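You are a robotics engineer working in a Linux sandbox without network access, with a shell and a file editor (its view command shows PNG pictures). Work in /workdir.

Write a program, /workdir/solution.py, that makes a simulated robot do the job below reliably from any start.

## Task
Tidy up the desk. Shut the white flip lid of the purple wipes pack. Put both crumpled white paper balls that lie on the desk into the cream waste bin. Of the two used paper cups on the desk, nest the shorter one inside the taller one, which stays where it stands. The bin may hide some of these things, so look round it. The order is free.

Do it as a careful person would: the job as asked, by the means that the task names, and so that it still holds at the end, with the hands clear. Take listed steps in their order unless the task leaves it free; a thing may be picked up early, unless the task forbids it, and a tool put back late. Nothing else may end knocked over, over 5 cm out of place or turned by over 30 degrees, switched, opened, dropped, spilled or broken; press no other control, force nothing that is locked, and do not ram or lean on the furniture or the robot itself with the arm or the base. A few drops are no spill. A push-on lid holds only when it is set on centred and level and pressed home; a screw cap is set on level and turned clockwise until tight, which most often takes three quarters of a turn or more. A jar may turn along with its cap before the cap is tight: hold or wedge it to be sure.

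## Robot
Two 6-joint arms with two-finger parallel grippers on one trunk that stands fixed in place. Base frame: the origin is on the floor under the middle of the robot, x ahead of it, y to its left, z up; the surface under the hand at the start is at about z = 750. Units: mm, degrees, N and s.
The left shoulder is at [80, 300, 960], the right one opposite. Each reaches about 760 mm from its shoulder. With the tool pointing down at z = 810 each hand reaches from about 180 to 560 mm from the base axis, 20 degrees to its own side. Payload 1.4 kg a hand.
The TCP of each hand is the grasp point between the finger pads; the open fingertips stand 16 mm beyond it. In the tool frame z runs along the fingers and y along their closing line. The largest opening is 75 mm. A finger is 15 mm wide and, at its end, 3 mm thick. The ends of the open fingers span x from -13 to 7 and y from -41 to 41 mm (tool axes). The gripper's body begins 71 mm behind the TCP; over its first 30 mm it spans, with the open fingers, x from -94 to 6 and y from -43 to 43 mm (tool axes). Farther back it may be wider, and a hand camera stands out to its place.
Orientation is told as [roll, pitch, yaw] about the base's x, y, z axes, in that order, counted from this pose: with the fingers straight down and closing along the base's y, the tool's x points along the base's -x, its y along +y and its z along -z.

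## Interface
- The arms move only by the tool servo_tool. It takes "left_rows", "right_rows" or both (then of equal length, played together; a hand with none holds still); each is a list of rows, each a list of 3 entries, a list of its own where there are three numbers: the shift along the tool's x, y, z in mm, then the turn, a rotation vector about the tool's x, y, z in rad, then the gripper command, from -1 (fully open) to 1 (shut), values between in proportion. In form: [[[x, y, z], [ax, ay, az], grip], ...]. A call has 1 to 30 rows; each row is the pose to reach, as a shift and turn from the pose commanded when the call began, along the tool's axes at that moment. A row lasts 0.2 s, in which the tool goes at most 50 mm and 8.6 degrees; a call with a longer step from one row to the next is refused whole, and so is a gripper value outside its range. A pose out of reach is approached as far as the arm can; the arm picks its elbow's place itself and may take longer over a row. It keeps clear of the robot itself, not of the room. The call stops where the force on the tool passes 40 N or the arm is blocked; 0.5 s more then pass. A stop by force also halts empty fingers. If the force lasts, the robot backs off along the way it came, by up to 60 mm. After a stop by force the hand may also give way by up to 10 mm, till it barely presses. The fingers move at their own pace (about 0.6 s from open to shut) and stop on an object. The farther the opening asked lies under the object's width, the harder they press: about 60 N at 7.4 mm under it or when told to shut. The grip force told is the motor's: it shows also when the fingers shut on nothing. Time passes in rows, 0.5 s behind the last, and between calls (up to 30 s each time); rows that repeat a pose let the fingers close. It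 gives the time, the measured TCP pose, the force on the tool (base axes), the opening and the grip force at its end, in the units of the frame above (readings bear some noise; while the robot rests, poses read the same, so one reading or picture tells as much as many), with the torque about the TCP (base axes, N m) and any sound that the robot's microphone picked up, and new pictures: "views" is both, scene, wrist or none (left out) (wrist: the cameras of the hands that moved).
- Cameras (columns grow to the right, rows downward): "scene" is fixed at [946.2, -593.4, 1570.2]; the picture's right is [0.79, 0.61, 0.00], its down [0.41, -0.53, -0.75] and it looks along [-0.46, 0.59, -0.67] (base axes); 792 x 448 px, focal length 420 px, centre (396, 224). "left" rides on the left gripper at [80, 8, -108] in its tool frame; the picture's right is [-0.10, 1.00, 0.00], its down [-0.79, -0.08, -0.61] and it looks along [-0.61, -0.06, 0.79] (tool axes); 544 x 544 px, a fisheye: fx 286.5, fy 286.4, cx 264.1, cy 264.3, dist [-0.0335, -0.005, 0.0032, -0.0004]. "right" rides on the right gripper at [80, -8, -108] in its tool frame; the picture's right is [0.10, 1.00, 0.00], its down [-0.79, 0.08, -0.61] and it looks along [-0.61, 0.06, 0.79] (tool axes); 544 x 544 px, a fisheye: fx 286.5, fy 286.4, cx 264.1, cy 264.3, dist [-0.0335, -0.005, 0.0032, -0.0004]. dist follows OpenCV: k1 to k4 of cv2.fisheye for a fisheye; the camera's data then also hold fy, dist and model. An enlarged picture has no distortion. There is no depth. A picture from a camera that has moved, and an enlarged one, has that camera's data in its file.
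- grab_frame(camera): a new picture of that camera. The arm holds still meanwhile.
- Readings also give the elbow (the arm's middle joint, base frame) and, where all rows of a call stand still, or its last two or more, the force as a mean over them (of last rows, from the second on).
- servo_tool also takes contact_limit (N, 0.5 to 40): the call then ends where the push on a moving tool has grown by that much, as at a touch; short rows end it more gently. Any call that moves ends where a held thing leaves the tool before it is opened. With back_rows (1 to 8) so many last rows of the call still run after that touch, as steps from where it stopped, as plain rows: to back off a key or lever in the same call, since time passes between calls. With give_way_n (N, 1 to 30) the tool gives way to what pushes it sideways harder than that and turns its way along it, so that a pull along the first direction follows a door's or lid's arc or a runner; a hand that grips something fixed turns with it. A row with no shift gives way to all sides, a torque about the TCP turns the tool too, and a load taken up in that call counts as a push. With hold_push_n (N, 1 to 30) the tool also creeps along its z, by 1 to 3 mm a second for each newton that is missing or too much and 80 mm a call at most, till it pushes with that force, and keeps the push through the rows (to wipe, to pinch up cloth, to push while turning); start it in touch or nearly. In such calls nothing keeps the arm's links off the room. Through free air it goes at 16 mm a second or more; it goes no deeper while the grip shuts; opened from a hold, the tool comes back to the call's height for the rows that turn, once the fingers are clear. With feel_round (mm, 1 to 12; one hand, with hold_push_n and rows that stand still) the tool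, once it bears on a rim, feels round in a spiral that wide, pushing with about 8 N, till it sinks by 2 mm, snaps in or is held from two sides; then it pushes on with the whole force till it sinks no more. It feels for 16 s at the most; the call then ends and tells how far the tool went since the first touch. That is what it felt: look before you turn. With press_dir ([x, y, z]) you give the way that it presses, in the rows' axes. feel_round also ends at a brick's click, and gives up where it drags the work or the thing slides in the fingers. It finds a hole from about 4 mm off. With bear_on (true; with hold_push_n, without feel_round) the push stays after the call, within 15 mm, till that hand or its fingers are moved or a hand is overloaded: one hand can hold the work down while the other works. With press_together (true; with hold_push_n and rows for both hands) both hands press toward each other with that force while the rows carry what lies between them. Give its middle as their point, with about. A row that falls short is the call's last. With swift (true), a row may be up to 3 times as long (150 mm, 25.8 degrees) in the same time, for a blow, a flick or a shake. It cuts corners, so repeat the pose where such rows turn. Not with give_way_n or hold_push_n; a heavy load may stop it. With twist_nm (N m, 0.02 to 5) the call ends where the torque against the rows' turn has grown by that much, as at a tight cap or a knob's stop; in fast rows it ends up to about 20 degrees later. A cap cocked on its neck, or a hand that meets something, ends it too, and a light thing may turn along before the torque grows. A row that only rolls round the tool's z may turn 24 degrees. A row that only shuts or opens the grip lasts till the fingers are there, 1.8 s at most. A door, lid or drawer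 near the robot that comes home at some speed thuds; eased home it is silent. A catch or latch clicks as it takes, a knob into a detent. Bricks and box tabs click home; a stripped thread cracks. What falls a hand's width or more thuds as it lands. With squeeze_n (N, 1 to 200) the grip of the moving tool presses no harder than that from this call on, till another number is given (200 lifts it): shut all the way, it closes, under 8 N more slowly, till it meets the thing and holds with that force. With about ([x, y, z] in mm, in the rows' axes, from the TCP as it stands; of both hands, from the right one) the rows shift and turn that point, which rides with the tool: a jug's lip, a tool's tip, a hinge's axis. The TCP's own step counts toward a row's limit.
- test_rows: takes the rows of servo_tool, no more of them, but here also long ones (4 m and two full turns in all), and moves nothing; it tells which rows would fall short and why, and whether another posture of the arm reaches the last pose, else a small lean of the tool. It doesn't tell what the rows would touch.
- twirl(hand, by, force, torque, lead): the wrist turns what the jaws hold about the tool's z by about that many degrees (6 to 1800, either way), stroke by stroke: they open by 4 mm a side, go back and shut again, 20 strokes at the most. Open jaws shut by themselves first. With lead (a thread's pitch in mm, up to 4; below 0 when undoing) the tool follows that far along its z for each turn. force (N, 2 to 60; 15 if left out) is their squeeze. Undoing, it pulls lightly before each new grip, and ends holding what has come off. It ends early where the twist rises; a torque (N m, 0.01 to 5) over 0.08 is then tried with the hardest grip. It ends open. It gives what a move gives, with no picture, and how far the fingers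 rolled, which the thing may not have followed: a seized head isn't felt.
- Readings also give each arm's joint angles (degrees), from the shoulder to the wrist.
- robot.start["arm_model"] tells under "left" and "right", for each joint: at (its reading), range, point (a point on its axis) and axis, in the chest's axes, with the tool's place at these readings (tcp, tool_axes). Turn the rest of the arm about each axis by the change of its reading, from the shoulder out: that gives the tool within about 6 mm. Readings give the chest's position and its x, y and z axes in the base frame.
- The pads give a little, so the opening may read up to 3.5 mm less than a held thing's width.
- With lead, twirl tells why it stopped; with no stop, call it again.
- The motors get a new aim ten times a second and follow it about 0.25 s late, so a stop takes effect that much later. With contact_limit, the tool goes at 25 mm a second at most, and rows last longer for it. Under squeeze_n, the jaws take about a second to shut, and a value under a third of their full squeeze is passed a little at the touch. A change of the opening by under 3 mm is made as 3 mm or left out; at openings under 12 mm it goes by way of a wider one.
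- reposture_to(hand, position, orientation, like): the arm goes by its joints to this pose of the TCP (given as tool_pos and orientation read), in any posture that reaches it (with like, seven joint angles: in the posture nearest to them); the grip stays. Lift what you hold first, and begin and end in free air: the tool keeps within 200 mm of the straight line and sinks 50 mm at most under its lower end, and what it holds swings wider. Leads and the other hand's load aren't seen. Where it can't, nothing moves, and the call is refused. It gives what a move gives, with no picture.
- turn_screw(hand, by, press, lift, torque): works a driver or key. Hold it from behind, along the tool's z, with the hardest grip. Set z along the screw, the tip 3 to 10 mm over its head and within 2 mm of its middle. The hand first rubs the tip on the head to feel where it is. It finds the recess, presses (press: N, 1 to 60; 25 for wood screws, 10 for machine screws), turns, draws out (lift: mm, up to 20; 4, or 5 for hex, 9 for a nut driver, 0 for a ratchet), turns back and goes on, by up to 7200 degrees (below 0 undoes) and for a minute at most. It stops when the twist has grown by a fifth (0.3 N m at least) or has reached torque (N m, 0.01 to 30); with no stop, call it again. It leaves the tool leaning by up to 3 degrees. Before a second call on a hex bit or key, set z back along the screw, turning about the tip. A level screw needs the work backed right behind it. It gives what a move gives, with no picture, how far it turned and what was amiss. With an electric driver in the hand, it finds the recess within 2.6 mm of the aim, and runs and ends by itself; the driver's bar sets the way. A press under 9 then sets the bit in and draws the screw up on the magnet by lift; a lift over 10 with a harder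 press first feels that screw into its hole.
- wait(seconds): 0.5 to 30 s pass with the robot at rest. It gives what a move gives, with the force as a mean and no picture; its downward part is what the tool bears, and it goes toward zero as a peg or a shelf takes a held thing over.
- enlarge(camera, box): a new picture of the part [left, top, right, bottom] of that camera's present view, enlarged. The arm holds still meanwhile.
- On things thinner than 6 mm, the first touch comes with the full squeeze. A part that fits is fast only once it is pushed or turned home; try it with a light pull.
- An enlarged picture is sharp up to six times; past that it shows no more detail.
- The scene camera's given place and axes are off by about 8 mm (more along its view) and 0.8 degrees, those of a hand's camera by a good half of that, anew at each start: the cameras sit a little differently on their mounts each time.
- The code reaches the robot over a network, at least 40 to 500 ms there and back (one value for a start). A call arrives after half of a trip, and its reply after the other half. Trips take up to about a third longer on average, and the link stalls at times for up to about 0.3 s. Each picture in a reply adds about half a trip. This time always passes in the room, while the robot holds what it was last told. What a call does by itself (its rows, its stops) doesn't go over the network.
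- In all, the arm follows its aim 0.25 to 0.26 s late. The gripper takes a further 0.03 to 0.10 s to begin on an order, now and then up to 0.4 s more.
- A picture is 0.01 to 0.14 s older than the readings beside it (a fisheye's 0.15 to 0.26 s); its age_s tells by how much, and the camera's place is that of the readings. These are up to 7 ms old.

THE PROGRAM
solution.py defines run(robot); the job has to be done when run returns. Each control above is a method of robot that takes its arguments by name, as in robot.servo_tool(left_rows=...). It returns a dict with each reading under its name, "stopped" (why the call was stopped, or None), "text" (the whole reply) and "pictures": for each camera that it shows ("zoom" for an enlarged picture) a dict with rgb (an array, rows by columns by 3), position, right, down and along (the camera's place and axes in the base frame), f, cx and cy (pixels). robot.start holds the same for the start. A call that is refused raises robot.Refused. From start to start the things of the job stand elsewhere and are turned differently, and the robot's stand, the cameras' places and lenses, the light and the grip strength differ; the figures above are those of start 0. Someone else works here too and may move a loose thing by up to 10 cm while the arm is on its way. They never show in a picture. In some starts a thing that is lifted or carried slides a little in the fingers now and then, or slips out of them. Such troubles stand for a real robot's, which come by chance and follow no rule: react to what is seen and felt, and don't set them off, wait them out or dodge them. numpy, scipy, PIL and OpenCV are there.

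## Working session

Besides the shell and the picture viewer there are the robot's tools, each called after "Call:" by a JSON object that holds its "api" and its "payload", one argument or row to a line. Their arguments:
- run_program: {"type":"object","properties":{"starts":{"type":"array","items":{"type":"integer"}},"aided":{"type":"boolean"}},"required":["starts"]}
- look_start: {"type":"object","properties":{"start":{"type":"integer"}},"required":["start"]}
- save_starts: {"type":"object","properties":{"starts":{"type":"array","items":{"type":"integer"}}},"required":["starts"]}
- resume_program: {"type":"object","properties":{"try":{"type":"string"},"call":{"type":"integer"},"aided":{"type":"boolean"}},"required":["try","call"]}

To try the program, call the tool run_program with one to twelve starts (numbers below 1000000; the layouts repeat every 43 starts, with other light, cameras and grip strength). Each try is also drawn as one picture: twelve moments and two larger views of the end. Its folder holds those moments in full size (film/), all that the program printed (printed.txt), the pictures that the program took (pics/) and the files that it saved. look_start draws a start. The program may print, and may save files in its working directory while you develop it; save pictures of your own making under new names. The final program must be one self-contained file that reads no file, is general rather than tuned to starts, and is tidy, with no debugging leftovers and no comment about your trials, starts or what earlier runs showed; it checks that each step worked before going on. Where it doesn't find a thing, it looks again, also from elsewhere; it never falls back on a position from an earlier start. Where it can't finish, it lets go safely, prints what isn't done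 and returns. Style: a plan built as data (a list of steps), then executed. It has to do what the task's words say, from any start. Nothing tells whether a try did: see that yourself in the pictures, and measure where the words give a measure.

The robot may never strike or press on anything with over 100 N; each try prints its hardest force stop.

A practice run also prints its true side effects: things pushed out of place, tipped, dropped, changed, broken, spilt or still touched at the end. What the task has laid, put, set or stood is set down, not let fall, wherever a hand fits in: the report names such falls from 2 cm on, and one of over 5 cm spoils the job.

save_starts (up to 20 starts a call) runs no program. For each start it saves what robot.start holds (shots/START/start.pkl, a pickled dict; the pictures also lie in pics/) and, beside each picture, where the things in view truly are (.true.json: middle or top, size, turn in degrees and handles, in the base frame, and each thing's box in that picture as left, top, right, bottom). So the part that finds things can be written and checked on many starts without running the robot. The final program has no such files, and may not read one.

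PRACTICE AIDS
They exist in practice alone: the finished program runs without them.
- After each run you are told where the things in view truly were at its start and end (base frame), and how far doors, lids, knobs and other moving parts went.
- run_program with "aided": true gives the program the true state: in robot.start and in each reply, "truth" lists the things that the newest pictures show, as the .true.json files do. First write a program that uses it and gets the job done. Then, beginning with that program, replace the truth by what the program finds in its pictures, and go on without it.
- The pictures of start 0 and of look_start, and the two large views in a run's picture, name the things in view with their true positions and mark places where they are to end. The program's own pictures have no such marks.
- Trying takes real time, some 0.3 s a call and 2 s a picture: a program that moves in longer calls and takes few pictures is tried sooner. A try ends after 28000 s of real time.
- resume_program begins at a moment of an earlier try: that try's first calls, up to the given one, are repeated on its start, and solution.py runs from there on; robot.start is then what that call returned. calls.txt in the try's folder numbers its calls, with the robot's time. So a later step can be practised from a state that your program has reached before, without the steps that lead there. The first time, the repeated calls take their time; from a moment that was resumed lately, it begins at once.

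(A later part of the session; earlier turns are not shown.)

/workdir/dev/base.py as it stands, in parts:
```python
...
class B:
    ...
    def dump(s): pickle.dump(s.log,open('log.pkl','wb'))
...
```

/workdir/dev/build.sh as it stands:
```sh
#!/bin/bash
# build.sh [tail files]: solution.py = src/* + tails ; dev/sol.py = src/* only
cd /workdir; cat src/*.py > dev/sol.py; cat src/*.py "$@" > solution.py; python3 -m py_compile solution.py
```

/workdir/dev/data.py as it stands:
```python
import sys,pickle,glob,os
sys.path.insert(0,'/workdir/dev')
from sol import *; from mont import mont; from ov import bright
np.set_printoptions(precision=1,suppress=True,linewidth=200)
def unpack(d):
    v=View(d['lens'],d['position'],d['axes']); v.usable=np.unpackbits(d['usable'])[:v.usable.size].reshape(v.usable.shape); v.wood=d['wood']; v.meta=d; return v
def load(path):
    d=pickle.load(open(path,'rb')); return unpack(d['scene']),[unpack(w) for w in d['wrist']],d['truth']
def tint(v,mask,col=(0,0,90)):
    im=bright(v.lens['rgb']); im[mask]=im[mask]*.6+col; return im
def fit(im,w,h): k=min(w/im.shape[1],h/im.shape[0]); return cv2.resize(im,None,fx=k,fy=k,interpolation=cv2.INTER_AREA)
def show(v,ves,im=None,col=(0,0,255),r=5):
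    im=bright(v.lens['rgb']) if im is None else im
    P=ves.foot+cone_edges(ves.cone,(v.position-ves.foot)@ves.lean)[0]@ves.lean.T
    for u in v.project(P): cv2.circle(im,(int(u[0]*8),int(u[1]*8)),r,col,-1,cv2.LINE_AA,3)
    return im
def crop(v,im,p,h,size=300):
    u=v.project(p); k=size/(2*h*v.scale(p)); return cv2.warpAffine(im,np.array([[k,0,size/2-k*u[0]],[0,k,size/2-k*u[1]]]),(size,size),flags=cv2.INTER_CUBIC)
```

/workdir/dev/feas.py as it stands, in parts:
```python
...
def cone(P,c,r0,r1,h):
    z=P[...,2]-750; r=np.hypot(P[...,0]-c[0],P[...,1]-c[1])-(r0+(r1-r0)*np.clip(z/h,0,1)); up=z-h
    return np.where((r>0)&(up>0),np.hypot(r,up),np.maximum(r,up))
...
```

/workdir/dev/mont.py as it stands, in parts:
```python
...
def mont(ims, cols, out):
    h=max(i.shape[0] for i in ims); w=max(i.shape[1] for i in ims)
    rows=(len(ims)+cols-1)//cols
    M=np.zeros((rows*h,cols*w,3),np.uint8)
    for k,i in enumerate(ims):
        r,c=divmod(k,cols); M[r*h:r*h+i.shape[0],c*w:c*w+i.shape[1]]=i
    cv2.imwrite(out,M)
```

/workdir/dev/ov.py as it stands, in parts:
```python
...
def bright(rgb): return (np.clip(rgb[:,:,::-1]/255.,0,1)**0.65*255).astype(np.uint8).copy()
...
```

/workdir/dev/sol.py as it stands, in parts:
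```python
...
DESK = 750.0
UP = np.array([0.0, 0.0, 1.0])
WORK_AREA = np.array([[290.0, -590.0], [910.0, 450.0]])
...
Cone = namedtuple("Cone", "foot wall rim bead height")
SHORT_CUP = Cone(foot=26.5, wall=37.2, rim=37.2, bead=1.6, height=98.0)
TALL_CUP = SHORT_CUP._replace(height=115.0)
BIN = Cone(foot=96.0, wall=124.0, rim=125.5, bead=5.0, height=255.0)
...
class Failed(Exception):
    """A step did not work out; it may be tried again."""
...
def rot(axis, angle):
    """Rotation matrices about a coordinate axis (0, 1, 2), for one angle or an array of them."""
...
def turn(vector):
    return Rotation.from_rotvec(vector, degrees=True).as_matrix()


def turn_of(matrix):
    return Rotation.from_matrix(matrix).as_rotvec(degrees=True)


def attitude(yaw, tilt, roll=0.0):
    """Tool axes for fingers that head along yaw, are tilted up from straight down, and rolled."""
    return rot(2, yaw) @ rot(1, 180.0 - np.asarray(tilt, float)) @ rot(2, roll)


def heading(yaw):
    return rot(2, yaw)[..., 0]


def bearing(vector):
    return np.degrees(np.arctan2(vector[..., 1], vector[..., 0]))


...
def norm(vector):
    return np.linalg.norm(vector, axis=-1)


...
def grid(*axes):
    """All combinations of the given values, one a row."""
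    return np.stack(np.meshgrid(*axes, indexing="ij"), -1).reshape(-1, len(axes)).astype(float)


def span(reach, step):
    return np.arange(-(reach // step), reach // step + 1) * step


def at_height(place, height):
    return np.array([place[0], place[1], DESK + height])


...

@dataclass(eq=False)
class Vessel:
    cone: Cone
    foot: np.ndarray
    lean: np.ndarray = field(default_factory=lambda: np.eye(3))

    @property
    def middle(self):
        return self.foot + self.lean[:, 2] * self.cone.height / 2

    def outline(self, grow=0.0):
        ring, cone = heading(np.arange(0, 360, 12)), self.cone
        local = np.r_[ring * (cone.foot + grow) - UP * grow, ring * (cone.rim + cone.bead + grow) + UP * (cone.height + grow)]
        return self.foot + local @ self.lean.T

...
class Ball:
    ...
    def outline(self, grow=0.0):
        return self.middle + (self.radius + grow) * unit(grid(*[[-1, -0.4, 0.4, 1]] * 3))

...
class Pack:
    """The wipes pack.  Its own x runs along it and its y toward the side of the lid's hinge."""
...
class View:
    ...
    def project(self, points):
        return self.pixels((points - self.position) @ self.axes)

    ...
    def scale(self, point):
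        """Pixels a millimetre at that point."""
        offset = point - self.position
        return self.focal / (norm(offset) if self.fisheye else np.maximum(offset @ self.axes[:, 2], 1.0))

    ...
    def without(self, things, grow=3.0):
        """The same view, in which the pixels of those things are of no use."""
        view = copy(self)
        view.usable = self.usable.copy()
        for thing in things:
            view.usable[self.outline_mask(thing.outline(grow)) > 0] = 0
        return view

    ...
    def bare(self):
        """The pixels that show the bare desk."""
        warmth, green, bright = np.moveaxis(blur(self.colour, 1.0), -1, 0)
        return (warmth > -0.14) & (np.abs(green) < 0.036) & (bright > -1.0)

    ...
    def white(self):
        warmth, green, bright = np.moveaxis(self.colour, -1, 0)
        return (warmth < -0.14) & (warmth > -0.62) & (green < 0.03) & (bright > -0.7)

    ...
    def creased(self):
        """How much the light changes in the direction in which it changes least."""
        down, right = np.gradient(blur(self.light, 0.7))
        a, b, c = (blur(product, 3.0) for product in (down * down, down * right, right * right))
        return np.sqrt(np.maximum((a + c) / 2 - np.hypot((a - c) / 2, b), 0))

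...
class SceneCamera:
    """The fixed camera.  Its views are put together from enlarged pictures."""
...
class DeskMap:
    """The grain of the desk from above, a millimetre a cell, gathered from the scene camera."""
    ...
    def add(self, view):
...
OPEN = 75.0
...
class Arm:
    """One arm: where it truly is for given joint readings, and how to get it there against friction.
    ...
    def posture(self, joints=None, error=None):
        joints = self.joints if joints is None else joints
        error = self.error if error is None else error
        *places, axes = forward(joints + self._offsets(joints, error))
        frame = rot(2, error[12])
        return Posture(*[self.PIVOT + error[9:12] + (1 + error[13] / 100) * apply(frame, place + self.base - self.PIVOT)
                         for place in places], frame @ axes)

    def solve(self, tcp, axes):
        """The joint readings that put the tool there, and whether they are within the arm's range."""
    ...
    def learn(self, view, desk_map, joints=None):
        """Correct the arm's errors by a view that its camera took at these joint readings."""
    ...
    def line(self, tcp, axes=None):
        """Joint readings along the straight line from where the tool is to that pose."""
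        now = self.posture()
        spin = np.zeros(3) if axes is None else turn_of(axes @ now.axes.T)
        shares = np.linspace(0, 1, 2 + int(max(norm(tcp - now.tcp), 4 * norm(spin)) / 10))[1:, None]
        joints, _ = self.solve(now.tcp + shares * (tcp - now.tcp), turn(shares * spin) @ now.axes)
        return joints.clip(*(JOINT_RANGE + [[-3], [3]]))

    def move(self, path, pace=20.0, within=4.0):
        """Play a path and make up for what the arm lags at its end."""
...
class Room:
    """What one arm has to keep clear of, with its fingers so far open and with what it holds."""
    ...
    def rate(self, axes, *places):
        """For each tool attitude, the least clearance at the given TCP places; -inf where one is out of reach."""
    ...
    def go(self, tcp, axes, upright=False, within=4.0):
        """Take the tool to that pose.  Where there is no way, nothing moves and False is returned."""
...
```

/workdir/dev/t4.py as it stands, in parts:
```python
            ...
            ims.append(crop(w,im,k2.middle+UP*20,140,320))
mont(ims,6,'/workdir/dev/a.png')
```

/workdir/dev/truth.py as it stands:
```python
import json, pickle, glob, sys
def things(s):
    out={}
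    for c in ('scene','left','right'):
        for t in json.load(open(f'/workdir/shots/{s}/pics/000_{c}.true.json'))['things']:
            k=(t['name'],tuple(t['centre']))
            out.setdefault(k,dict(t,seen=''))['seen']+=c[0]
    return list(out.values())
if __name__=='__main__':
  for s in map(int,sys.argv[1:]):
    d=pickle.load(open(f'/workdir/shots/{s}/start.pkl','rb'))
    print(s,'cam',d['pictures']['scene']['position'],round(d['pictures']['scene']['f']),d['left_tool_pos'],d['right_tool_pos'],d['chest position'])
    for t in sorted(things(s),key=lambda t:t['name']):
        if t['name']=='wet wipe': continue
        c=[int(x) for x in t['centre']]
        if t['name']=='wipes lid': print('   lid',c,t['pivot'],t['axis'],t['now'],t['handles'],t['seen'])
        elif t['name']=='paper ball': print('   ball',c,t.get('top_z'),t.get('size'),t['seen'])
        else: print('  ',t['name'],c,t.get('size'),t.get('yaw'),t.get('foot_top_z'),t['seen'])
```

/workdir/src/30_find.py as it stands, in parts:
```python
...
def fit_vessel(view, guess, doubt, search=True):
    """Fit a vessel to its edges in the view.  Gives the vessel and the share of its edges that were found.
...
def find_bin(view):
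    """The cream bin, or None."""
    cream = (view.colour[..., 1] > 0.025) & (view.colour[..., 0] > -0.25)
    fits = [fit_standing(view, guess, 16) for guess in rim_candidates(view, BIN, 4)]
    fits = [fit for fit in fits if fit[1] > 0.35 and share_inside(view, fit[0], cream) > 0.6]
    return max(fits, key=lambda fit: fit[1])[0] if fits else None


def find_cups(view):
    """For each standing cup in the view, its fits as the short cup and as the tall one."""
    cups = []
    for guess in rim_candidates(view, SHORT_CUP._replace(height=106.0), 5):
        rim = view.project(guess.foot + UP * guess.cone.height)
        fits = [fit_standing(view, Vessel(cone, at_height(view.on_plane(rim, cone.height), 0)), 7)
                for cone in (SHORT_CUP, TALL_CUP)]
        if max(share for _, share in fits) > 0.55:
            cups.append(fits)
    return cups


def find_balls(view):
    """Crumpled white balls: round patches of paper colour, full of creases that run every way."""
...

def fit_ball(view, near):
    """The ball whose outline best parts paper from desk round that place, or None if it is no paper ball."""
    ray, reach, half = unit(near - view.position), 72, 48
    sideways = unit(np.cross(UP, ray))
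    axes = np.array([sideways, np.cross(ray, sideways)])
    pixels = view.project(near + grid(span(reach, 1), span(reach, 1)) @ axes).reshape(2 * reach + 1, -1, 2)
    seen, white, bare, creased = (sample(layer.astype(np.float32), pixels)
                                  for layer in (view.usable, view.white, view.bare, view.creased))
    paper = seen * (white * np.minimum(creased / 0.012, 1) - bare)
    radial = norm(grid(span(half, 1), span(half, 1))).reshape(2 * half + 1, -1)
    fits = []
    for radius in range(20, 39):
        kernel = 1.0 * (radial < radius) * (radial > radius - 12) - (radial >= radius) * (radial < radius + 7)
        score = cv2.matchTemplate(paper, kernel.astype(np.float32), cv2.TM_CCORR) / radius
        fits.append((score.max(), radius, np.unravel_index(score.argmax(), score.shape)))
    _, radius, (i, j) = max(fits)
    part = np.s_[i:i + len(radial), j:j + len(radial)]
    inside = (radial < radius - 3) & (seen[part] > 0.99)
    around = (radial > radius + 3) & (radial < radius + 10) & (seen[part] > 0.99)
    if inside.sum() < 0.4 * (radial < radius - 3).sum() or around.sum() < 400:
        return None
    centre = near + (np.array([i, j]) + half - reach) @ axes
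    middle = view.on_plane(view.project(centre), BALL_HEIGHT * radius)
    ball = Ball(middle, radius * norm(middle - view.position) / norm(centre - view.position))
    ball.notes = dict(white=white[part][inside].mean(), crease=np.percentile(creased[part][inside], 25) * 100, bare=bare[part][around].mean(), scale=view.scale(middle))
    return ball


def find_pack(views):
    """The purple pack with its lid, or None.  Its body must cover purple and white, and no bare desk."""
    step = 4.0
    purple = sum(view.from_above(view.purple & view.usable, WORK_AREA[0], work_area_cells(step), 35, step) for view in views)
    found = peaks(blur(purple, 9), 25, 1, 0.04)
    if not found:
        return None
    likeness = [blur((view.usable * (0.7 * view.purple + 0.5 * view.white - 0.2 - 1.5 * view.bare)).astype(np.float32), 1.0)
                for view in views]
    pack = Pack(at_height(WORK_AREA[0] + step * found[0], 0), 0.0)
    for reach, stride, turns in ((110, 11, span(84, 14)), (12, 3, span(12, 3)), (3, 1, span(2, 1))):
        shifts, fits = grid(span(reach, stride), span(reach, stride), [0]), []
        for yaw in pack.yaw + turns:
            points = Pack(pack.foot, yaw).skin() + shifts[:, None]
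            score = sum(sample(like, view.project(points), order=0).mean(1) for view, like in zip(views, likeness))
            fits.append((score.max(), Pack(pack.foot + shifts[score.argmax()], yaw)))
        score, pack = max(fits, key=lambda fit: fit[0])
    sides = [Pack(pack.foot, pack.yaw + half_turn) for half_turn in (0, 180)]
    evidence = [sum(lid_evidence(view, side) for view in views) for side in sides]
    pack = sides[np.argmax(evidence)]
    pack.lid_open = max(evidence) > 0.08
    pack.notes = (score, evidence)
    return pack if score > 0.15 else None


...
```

```bash
cd /workdir; python - <<'E'
s=open('/workdir/src/30_find.py').read()
s=s.replace('''        if max(share for _, share in fits) > 0.55:
''','''        if max(share for _, share in fits) > (0.75 if view.fisheye else 0.6) and view.scale(guess.middle) > 0.7:
''')
s=s.replace('''def fit_ball(view, near):''','''def fit_ball(view, near, radii=range(20, 39)):''')
s=s.replace("    for radius in range(20, 39):\n","    for radius in radii:\n")
a=s.index("    ball.notes = "); b=s.index("def find_pack")
s=s[:a]+'''    crumpled = np.percentile(creased[part][inside], 25) * min(view.scale(middle), 1.6) > 0.019
    note("ball?", middle, ball.radius, white[part][inside].mean(), np.percentile(creased[part][inside], 25) * 100, bare[part][around].mean(), view.scale(middle)) if len(radii) < 9 else 0  #D
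    plausible = ball.radius > 23 and view.scale(middle) > 0.75 and white[part][inside].mean() > 0.85
    return ball if crumpled and plausible and bare[part][around].mean() > 0.55 else None


'''+s[b:]
s=s.replace("    pack.notes = (score, evidence)\n","    note('pack', pack.foot, pack.yaw, score, evidence)  #D\n")
open('/workdir/src/30_find.py','w').write(s)
s=open('/workdir/src/15_things.py').read()
s+='''@dataclass(eq=False)
class Level:
    """Everything up to a height over the desk: it stands in for the things that are not yet found."""
    height: float

    def gap(self, points):
        return points[..., 2] - DESK - self.height


'''
open('/workdir/src/15_things.py','w').write(s)
E
cat > src/12_debug.py <<'E'
import os, pickle, time  #D
np.set_printoptions(precision=1, suppress=True, linewidth=220)  #D
DEBUG = {"out": None, "views": []}  #D
def note(*words):  #D
    if DEBUG["out"]: print(*[round(float(w), 2) if isinstance(w, (float, np.floating)) else w for w in words], file=DEBUG["out"], flush=True)  #D
def keep(tag, v, *things):  #D
    if DEBUG["out"] and v is not None:  #D
        lens = dict(v.lens, rgb=np.clip(v.lens["rgb"], 0, 255).astype(np.uint8)); n = len(DEBUG["views"]); DEBUG["views"].append(tag); note("[view %d %s]" % (n, tag))  #D
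        pickle.dump(dict(tag=tag, lens=lens, position=v.position, axes=v.axes, usable=np.packbits(v.usable), wood=v.wood, things=[(type(t).__name__, {k: tuple(x) if k == "cone" else x for k, x in vars(t).items()}) for t in things if t]), open("view%02d.pkl" % n, "wb"))  #D
E
cat > src/60_job.py <<'E'
# ---------------------------------------------------------------- knowing the desk

# Where a hand goes to look round: x, y to its own side, height, yaw to its own side, tilt.
LOOKOUTS = [(450, 400, 190, -25, 25), (560, 390, 190, -35, 30), (330, 340, 180, -10, 10), (330, 240, 190, -30, 10),
            (560, 330, 180, 10, 45), (640, 250, 200, -40, 50), (270, 130, 200, -35, 10), (400, 470, 200, 10, 20)]


class Desk:
    """The robot, and what it knows of the things on the desk."""

    def __init__(self, robot):
        self.arms = [Arm(robot, side) for side in ("left", "right")]
        self.scene, self.map = SceneCamera(robot), DeskMap()
        self.unlearnt = [(arm, arm.view(robot.start["pictures"][arm.side]), arm.joints) for arm in self.arms]
        self.bin = self.short = self.tall = self.pack = None
        self.balls, self.binned, self.nested, self.clicked = [], 0, False, False

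    def things(self, *but):
        return [thing for thing in (self.bin, self.short, self.tall, self.pack, *self.balls) if thing and thing not in but]

    def missing(self):
        found = {"the bin": self.bin, "the short cup": self.short or self.nested, "the tall cup": self.tall,
                 "the wipes pack": self.pack, "a paper ball": len(self.balls) + self.binned >= 2}
        return [name for name, thing in found.items() if not thing]

    def room(self, arm, *but, opening=None, unknown=False):
        other = next(one for one in self.arms if one is not arm).posture()
        extra = [Ball((other.tcp + other.wrist) / 2, 150.0)] + [Level(130.0)] * unknown
        return Room(arm, self.things(*but) + extra, opening)

    def arms_for(self, place):
        return sorted(self.arms, key=lambda arm: norm(place - arm.base))

    def look(self, arm):
        """A view of that hand's camera, by which the arm also learns where it is."""
        view = arm.view()
        before = view.position  #D
        learnt = arm.learn(view, self.map)
        note("look", arm.side, learnt, view.position - before)  #D
        return view

    def park(self, arm):
        """Draw the arm back to its own side, out of the scene camera's way."""
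        place, axes = np.array([235.0, 400 * arm.outward, DESK + 200]), attitude(25 * arm.outward, 5)
        if norm(arm.posture().tcp - place) < 40:
            return
        if not self.bin:
            arm.move(arm.line(place, axes), within=10)
        elif not self.room(arm).go(place, axes, within=10):
            raise Failed(f"no way back for the {arm.side} arm")

    def take_in(self, view):
        """Add what the view shows of the things that are still missing."""
        self.bin = self.bin or find_bin(view)
        view = view.without([thing for thing in [self.bin] if thing and view.fisheye])
        if not (self.tall and (self.short or self.nested)):
            self.sort_cups(find_cups(view))
        self.pack = self.pack or find_pack([view.without(self.things())])
        for ball in find_balls(view.without(self.things())):
            if len(self.balls) + self.binned < 2 or not view.fisheye:
                self.balls.append(ball)

    def sort_cups(self, cups):
        """Tell the short cup from the tall one among fits of both kinds."""
        known = [cup for cup in (self.short, self.tall) if cup]
        cups = [fits for fits in cups if all(norm(fits[0][0].foot - cup.foot) > 50 for cup in known)]
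        cups = sorted(cups, key=lambda fits: -max(share for _, share in fits))[:2 - len(known)]
        note("cups", *[(f[0][0].foot, round(f[0][1], 2), round(f[1][1], 2)) for f in cups])  #D
        for (short, as_short), (tall, as_tall) in sorted(cups, key=lambda fits: -abs(fits[0][1] - fits[1][1])):
            if not self.short and not self.nested and (self.tall or as_short > as_tall):
                self.short = short
            elif not self.tall:
                self.tall = tall

    def survey(self):
        """Find all things anew with the scene camera; look round with the hands for what it does not show."""
        for arm in self.arms:
            self.park(arm)
        view = self.scene.view(grid(*WORK_AREA.T, [DESK, DESK + 120]), 1.4)
        self.bin = self.short = self.tall = self.pack = None
        self.balls = []
        self.take_in(view)
        keep("survey", view, *self.things())  #D
        first = bool(self.unlearnt)
        if first:
            self.map.add(view)
        while self.unlearnt:
            arm, view, joints = self.unlearnt.pop()
            if arm.learn(view, self.map, joints):
                self.take_in(view)
        if not self.bin:
            raise Failed("the bin is not to be seen")
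        for arm in self.arms:
            self.look_round(arm, 2 * first)
        note("survey", self.missing(), *[(type(t).__name__, t.middle) for t in self.things()])  #D

    def look_round(self, arm, least):
        for x, y, height, yaw, tilt in LOOKOUTS:
            if least <= 0 and not self.missing():
                break
            room = self.room(arm, unknown=bool(self.missing()))
            place, axes = np.array([x, y * arm.outward, DESK + height]), attitude(yaw * arm.outward, tilt)
            if room.rate(axes[None], place)[0] > 25 and room.go(place, axes, within=10):
                view = arm.view()
                if arm.learn(view, self.map):
                    least -= 1
                    if self.missing():
                        self.take_in(view)
                keep("round", view, *self.things())  #D
        self.park(arm)


E
cat > src/70_cups.py <<'E'
# ---------------------------------------------------------------- nesting the cups

FINGERTIP = np.array([1.5, 0.0, 14.0])
CUP_SQUEEZE = 4.0


def cup_spheres(cup, tool):
    """Spheres in the tool frame that cover a held cup."""
    ring = heading(np.arange(0, 360, 45))
    local = np.r_[ring * 18 + UP * 9, ring * 26 + UP * 88, [UP * 48]]
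    return np.c_[(cup.foot + local @ cup.lean.T - tool.tcp) @ tool.axes, [12] * 8 + [14] * 8 + [33]]


def cup_grip(cup, axes, depth):
    """The TCP that puts the fingertips just past the cup's axis, that far under its rim."""
    return cup.foot + UP * (cup.cone.height - depth) + 3 * heading(bearing(axes[..., 2])) - axes @ FINGERTIP


def plan_nesting(desk):
    """Arm, tool axes and depth of the grip on the short cup, so that the tall one can be reached with it."""
    yaws, tilts = span(85, 5), np.arange(46, 85, 2)
    yaw, tilt = grid(yaws, tilts).T
    axes, back = attitude(yaw, tilt), heading(yaw)
    plans = []
    for arm in desk.arms:
        seat = cup_grip(desk.tall, axes, -10)
        room = desk.room(arm, desk.short, desk.tall, opening=OPEN)
        placing = room.rate(axes, seat, seat + UP * 75)
        placing = np.minimum(placing, desk.room(arm, desk.short, opening=OPEN).rate(axes, seat - 50 * back + UP * 15) + 8)
        placing = np.minimum(placing, 25).reshape(len(yaws), -1).max(0)
        placing = np.max(placing - np.where(np.abs(tilts - tilts[:, None]) > 8, np.inf, np.abs(tilts - tilts[:, None])), 1)
        for depth in (40, 34, 28):
            grip = cup_grip(desk.short, axes, depth)
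            picking = desk.room(arm, desk.short, opening=OPEN).rate(axes, grip, grip - 65 * back, grip + UP * 60)
            least = np.minimum(picking, np.tile(placing, len(yaws)) + 3)
            swing = np.abs(yaw - bearing(desk.short.foot - arm.base))
            score = np.minimum(least, 18) + 0.1 * np.minimum(picking, 30) + 0.2 * depth - 0.03 * swing - 0.06 * np.abs(tilt - 66)
            best = score.argmax()
            if least[best] > 6:
                plans.append((score[best], arm, axes[best], depth))
                note("nest plan", arm.side, depth, yaw[best], tilt[best], picking[best], least[best])  #D
    if not plans:
        raise Failed("no grip on the short cup reaches the tall one")
    return max(plans, key=lambda plan: plan[0])[1:]


def sight_cup(view, cup, doubt):
    """A standing cup as a hand's camera shows it from near by; it fails where the cup is no longer there."""
    rough, _ = fit_vessel(view, cup, [doubt, doubt, 4, 0, 0])
    seen, share = fit_vessel(view, rough, [4, 4, 4, 1, 1], search=False)
    keep("cup", view, seen); note("cup", cup.cone.height, seen.foot, seen.middle - cup.middle, turn_of(seen.lean), share)  #D
    if share < 0.55:
        raise Failed("a cup is not where it was")
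    return Vessel(cup.cone, seen.middle - UP * cup.cone.height / 2)


def pick_cup(desk, arm, axes, depth):
    back = heading(bearing(axes[:, 2]))
    arm.grip(OPEN)
    if not desk.room(arm).go(cup_grip(desk.short, axes, depth) - 65 * back + UP * 6, axes):
        raise Failed("no way to the short cup")
    cup = sight_cup(desk.look(arm), desk.short, 14)
    for away in (32, 0):
        for _ in range(3):
            arm.move(arm.line(cup_grip(cup, axes, depth) - away * back, axes), pace=7, within=2)
            cup = sight_cup(arm.view(), cup, 6)
            off = (arm.posture().tcp + away * back - cup_grip(cup, axes, depth)) @ rot(2, bearing(back))
            note("off", away, off)  #D
            if (np.abs(off) < [4, 1.5, 3]).all():
                break
    desk.short = None
    tool = arm.posture()
    arm.grip(0, rows=8, squeeze_n=CUP_SQUEEZE)
    note("gripped", arm.width)  #D
    keep("zoom", desk.scene.view(cup.outline(60), 3))  #D
    if arm.width < 50:
        raise Failed("the short cup is not in the fingers")
    held = Vessel(cup.cone, (cup.foot - tool.tcp) @ tool.axes, tool.axes.T)
    arm.load = cup_spheres(cup, tool)
    arm.move(arm.line(tool.tcp + UP * 40), pace=8)
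    return held


def sight_held(arm, view, held):
    """The held cup in the tool frame, and in the desk frame, as the hand's camera shows it."""
    tool = arm.posture()
    guess = Vessel(held.cone, tool.tcp + tool.axes @ held.foot, tool.axes @ held.lean)
    cup, share = fit_vessel(view, guess, [5, 5, 8, 6, 6])
    keep("held", view, cup); note("held", cup.foot, cup.middle - guess.middle, turn_of(cup.lean @ guess.lean.T), share, arm.width)  #D
    if share < 0.4:
        cup = guess
    arm.load = cup_spheres(cup, tool)
    return Vessel(cup.cone, (cup.foot - tool.tcp) @ tool.axes, tool.axes.T @ cup.lean), cup


def over_tall(tall, held, axes, height):
    """The TCP that puts the held cup on the tall one's axis, with the fingertips that high over its rim."""
    tip = axes @ FINGERTIP
    foot, up = axes @ held.foot, axes @ held.lean[:, 2]
    inside = foot + 28 * up
    return np.concatenate([tall.foot[:2] - inside[..., :2], tall.foot[2] + tall.cone.height + height - tip[..., 2:]], -1)


def plan_placing(desk, arm, held):
    """Tool axes with which the held cup stands upright, or nearly, over the tall one."""
    tool = arm.posture()
    up = tool.axes @ held.lean[:, 2]
    upright = turn(np.degrees(np.cross(up, UP))) @ tool.axes
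    upright = rot(2, -bearing(upright[:, 2])) @ upright
    yaw, lean = grid(span(85, 2.5), span(10, 1)).T
    axes = rot(2, yaw) @ rot(1, lean) @ upright
    drop = (FINGERTIP - held.foot) @ held.lean[:, 2]
    seat, hover = over_tall(desk.tall, held, axes, 10), over_tall(desk.tall, held, axes, drop + 18)
    rating = desk.room(arm, desk.tall, opening=OPEN).rate(axes, seat, hover, seat - 50 * heading(yaw))
    score = np.minimum(rating, 20) - 1.2 * np.abs(lean) - 0.03 * np.abs(yaw - bearing(desk.tall.foot - arm.base))
    best = score.argmax()
    note("placing", yaw[best], lean[best], rating[best], drop)  #D
    if rating[best] < 4:
        raise Failed("the tall cup is out of reach")
    return axes[best], drop


def nest_cups(desk):
    if not (desk.short and desk.tall):
        raise Failed("a cup is not found")
    arm, axes, depth = plan_nesting(desk)
    held = pick_cup(desk, arm, axes, depth)
    held, _ = sight_held(arm, arm.view(), held)
    axes, drop = plan_placing(desk, arm, held)
    if not desk.room(arm).go(over_tall(desk.tall, held, axes, drop + 22), axes, upright=True):
        raise Failed("no way to the tall cup")
    tall = desk.tall
    for height, doubt in ((drop + 8, 14), (drop - 15, 6), (10, 6)):
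        view = arm.view()
        held, cup = sight_held(arm, view, held)
        tall = sight_cup(view.without([cup]), tall, doubt)
        arm.move(arm.line(over_tall(tall, held, axes, height), axes), pace=6, within=2.5)
    keep("in", arm.view(), tall); keep("zoom", desk.scene.view(tall.outline(60), 3))  #D
    arm.load = None
    for opening in np.arange(arm.width + 3, OPEN + 3, 3.1):
        arm.grip(opening)
        note("opened", opening, arm.width); keep("zoom", desk.scene.view(tall.outline(60), 3))  #D
    arm.move(arm.line(arm.posture().tcp - 50 * heading(bearing(axes[:, 2]))), pace=5)
    keep("after", arm.view(), tall); keep("zoom", desk.scene.view(tall.outline(60), 3))  #D
    desk.nested = True
    desk.park(arm)


E
cat > dev/tail_nest.py <<'E'
def run(robot):
    DEBUG["out"]=open('out.txt','w')
    desk=Desk(robot); desk.survey()
    try: nest_cups(desk)
    except Failed as e: print('failed',e)
E
cat > dev/views.py <<'E'
# views.py RUN [indices or tag] : montage of saved views with the fitted things
from data import *
import sol
def things_of(d):
    out=[]
    for n,k in d['things']:
        if 'cone' in k: k=dict(k,cone=Cone(*k['cone']))
        out.append(getattr(sol,n)(**k))
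    return out
def get(run,i): d=pickle.load(open(f'{run}/view{i:02d}.pkl','rb')); return unpack(d),things_of(d),d['tag']
def draw(v,T):
    im=bright(v.lens['rgb'])
    for t in T:
        if isinstance(t,Vessel): show(v,t,im,r=8)
        elif isinstance(t,Ball): u=v.project(t.middle); cv2.circle(im,(int(u[0]),int(u[1])),int(t.radius*v.scale(t.middle)),(0,0,255),1)
        else:
            for u in v.project(t.outline()[::-3]): cv2.circle(im,(int(u[0]),int(u[1])),1,(0,0,255),-1)
    return im
if __name__=='__main__':
    run=sys.argv[1]; S=int(os.environ.get('S',400)); n=len(glob.glob(run+'/view*.pkl')); ims=[]
    for i in range(n):
        v,T,tag=get(run,i)
        if sys.argv[2:] and str(i) not in sys.argv[2:] and tag not in sys.argv[2:]: continue
        im=fit(draw(v,T),S,S); cv2.putText(im,f'{i} {tag}',(4,18),0,.6,(0,255,255),2); ims.append(im)
    mont(ims,min(len(ims),1600//S),'/workdir/dev/a.png')
E
bash dev/build.sh dev/tail_nest.py; cat > dev/t_plan.py <<'E'
from data import *
from truth import things
import sol,time
sol.DEBUG['out']=sys.stdout
class R: start=pickle.load(open('/workdir/shots/0/start.pkl','rb'))
desk=Desk(R)
def setup(s):
    T=things(s); g=lambda n:[np.array(t['centre']) for t in T if t['name']==n]
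    desk.bin=Vessel(BIN,at_height(g('waste bin')[0],0)); desk.short=Vessel(SHORT_CUP,at_height(g('used paper cup')[0],0)); desk.tall=Vessel(TALL_CUP,at_height(g('tall used paper cup')[0],0))
    desk.pack=Pack(at_height(g('wet wipes pack')[0],0),0.); desk.balls=[Ball(b,33. if b[1]<0 else 29.) for b in g('paper ball')]
    for a in desk.arms: a.error[:]=0; a.joints=a.solve(np.array([235.0, 400 * a.outward, DESK + 200]), attitude(25 * a.outward, 5))[0]
if __name__=='__main__':
  for s in range(31):
    setup(s); L=[]; sol.note=lambda *w:L.append(w); t=time.time()
    try: arm,axes,depth=plan_nesting(desk); print(s,[np.round(w[2:],0).tolist() for w in L if w[2]==depth and w[1]==arm.side],end='; ')
    except Failed as e: print(s,e,end='; ')
E
python dev/t_plan.py
```

```text
0 [[40.0, 0.0, 62.0, 31.0, 21.0]]; 1 [[40.0, -10.0, 58.0, 42.0, 28.0]]; 2 [[40.0, 5.0, 58.0, 35.0, 28.0]]; 3 [[28.0, -5.0, 72.0, 17.0, 17.0]]; 4 [[40.0, -15.0, 64.0, 26.0, 20.0]]; 5 [[34.0, 10.0, 72.0, 11.0, 11.0]]; 6 no grip on the short cup reaches the tall one; 7 [[28.0, 30.0, 76.0, 7.0, 7.0]]; 8 no grip on the short cup reaches the tall one; 9 [[40.0, -5.0, 62.0, 31.0, 28.0]]; 10 [[40.0, 5.0, 62.0, 31.0, 22.0]]; 11 [[40.0, 30.0, 62.0, 29.0, 24.0]]; 12 [[40.0, -5.0, 62.0, 31.0, 20.0]]; 13 [[40.0, -10.0, 62.0, 31.0, 28.0]]; 14 [[40.0, 5.0, 60.0, 29.0, 28.0]]; 15 [[40.0, 0.0, 56.0, 47.0, 20.0]]; 16 [[40.0, 40.0, 62.0, 29.0, 28.0]]; 17 [[40.0, -5.0, 62.0, 31.0, 28.0]]; 18 [[40.0, 0.0, 62.0, 31.0, 22.0]]; 19 [[28.0, 0.0, 76.0, 7.0, 7.0]]; 20 [[28.0, 5.0, 70.0, 23.0, 17.0]]; 21 [[40.0, -15.0, 62.0, 31.0, 28.0]]; 22 [[40.0, -10.0, 62.0, 31.0, 28.0]]; 23 [[40.0, 20.0, 62.0, 31.0, 28.0]]; 24 [[40.0, 45.0, 62.0, 31.0, 28.0]]; 25 [[40.0, 0.0, 62.0, 31.0, 28.0]]; 26 [[40.0, -15.0, 62.0, 31.0, 28.0]]; 27 [[40.0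, -45.0, 66.0, 21.0, 18.0]]; 28 [[40.0, 0.0, 66.0, 21.0, 18.0]]; 29 [[28.0, 35.0, 74.0, 12.0, 10.0]]; 30 [[40.0, -15.0, 62.0, 31.0, 28.0]]; 
```

Call:
{"api": "run_program", "payload": {
  "starts": [0],
  "aided": true
}}

```text
start 0: the program ran to its end; ended at 101 s after 61 calls; force stops 0; side effects: cup near is still touched; picture: runs/010_start0/film.png
truly, at the start (base frame, mm): wipes lid middle [660.0, 204.0, 845.0], turned to 100.0 degrees (shut 0.0, open 150.0); paper ball middle [722.0, -298.0, 773.0]; waste bin middle [477.0, -80.0, 878.0], turned 95.0 degrees; paper ball middle [487.0, 205.0, 768.0]; used paper cup middle [481.0, -304.0, 799.0], turned 2.0 degrees; tall used paper cup middle [674.0, -156.0, 808.0], turned 152.0 degrees; wet wipe middle [660.0, 170.0, 799.0], its own corners [[592.0, 132.0, 798.0], [593.0, 203.0, 802.0], [728.0, 203.0, 802.0], [727.0, 132.0, 798.0]], 36% lying open; wet wipes pack middle [660.0, 170.0, 781.0], turned -90.0 degrees
truly, at the end (base frame, mm): wipes lid middle [660.0, 204.0, 845.0], turned to 100.0 degrees (shut 0.0, open 150.0); paper ball middle [722.0, -298.0, 773.0]; waste bin middle [477.0, -80.0, 878.0], turned 95.0 degrees; paper ball middle [487.0, 205.0, 768.0]; used paper cup middle [482.0, -306.0, 838.0], turned 1.0 degrees; tall used paper cup middle [674.0, -156.0, 808.0], turned 152.0 degrees; charging plug middle [665.0, -469.0, 754.0], turned 90.0 degrees; drinking bottle middle [855.0, -385.0, 845.0], turned -90.0 degrees; bottle cap middle [855.0, -387.0, 940.0], turned -90.0 degrees; forward arrow key middle [871.0, -170.0, 766.0], slid to -0.0 (shut 0.0, open 1.0); down arrow key middle [871.0, -151.0, 766.0], slid to -0.0 (shut 0.0, open 1.0);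 up arrow key middle [871.0, -132.0, 766.0], slid to -0.0 (shut 0.0, open 1.0); end key middle [889.0, -171.0, 766.0], slid to -0.0 (shut 0.0, open 1.0)
truly, parts that move: wipes lid turns from 0 (shut) to 150 (open) degrees: 100 at the start, 100 to 100 on the way, 100 at the end; small notebook cover turns from 0 (shut) to 175 (open) degrees: -0 at the start, -0 to -0 on the way, -0 at the end; earbud case lid turns from 0 (shut) to 105 (open) degrees: -0 at the start, -0 to -0 on the way, -0 at the end; forward arrow key slides from 0 (shut) to 1 (open) mm: -0 at the start, -0 to -0 on the way, -0 at the end; down arrow key slides from 0 (shut) to 1 (open) mm: -0 at the start, -0 to -0 on the way, -0 at the end; end key slides from 0 (shut) to 1 (open) mm: -0 at the start, -0 to -0 on the way, -0 at the end; up arrow key slides from 0 (shut) to 1 (open) mm: -0 at the start, -0 to -0 on the way, -0 at the end; back arrow key slides from 0 (shut) to 1 (open) mm: -0 at the start, -0 to -0 on the way, -0 at the end
failed no way to the tall cup
```

```bash
cd /workdir; d=$(ls -d runs/* | tail -1); cat $d/out.txt | cut -c1-200; S=320 python dev/views.py $d cup held zoom in after
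```

```text
cups (array([ 485.7, -306.1,  750. ]), np.float64(0.99), np.float64(0.78)) (array([ 675. , -149.6,  750. ]), np.float64(0.74), np.float64(0.99))
pack [671. 175. 750.] -14.0 0.45 [np.float64(-0.12100987881422043), np.float64(-0.15028612315654755)]
[view 0 survey]
[view 1 round]
[view 2 round]
[view 3 round]
[view 4 round]
survey [] ('Vessel', array([482.1, -81. , 877.5])) ('Vessel', array([ 485.7, -306.1,  799. ])) ('Vessel', array([ 680.2, -158.4,  807.5])) ('Pack', array([671., 175., 784.])) ('Ball', array([495.3, 20
nest plan right 40 0.0 62.0 31.17 24.02
nest plan right 34 0.0 62.0 35.2 24.02
nest plan right 28 0.0 62.0 34.51 24.02
look right True [ 2.7 -0.1 -1. ]
[view 5 cup]
cup 98.0 [ 482.8 -307.2  750.9] [-2.9 -1.1  0.9] [ 0.1 -0.1  0. ] 0.98
[view 6 cup]
cup 98.0 [ 483.3 -307.3  750.8] [ 0.5  0.1 -0.1] [-0.1 -0.1  0. ] 0.95
off 32 [ 2.6 -0.6  4.7]
[view 7 cup]
cup 98.0 [ 483.6 -308.3  751.5] [ 0.1 -1.   0.7] [-0.1 -0.3  0. ] 0.93
off 32 [4.5 0.4 4.1]
[view 8 cup]
cup 98.0 [ 483.3 -305.9  750.9] [-0.4  2.2 -0.6] [ 0.  -0.5  0. ] 0.95
off 32 [ 3.8 -1.3  5.3]
[view 9 cup]
cup 98.0 [ 483.3 -308.1  751.2] [ 0.1 -2.   0.3] [-0.1 -0.3  0. ] 0.96
off 0 [3.3 0.9 7.3]
[view 10 cup]
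cup 98.0 [ 484.  -307.9  751.7] [ 0.8 -0.   0.6] [ 0.1 -0.3  0. ] 0.91
off 0 [ 2.5 -1.1  5.2]
[view 11 cup]
cup 98.0 [ 483.3 -308.6  750.7] [-0.6 -0.4 -1.1] [-0.3 -0.1  0. ] 0.93
off 0 [ 2.7 -0.7  4.6]
gripped 63.0
[view 12 zoom]
[view 13 held]
held [ 483.9 -314.   790.6] [-1.2 -4.  -2.5] [ 0.3 -0.1 -0. ] 0.76 63.0
placing 67.5 0.0 18.2 65.15
```

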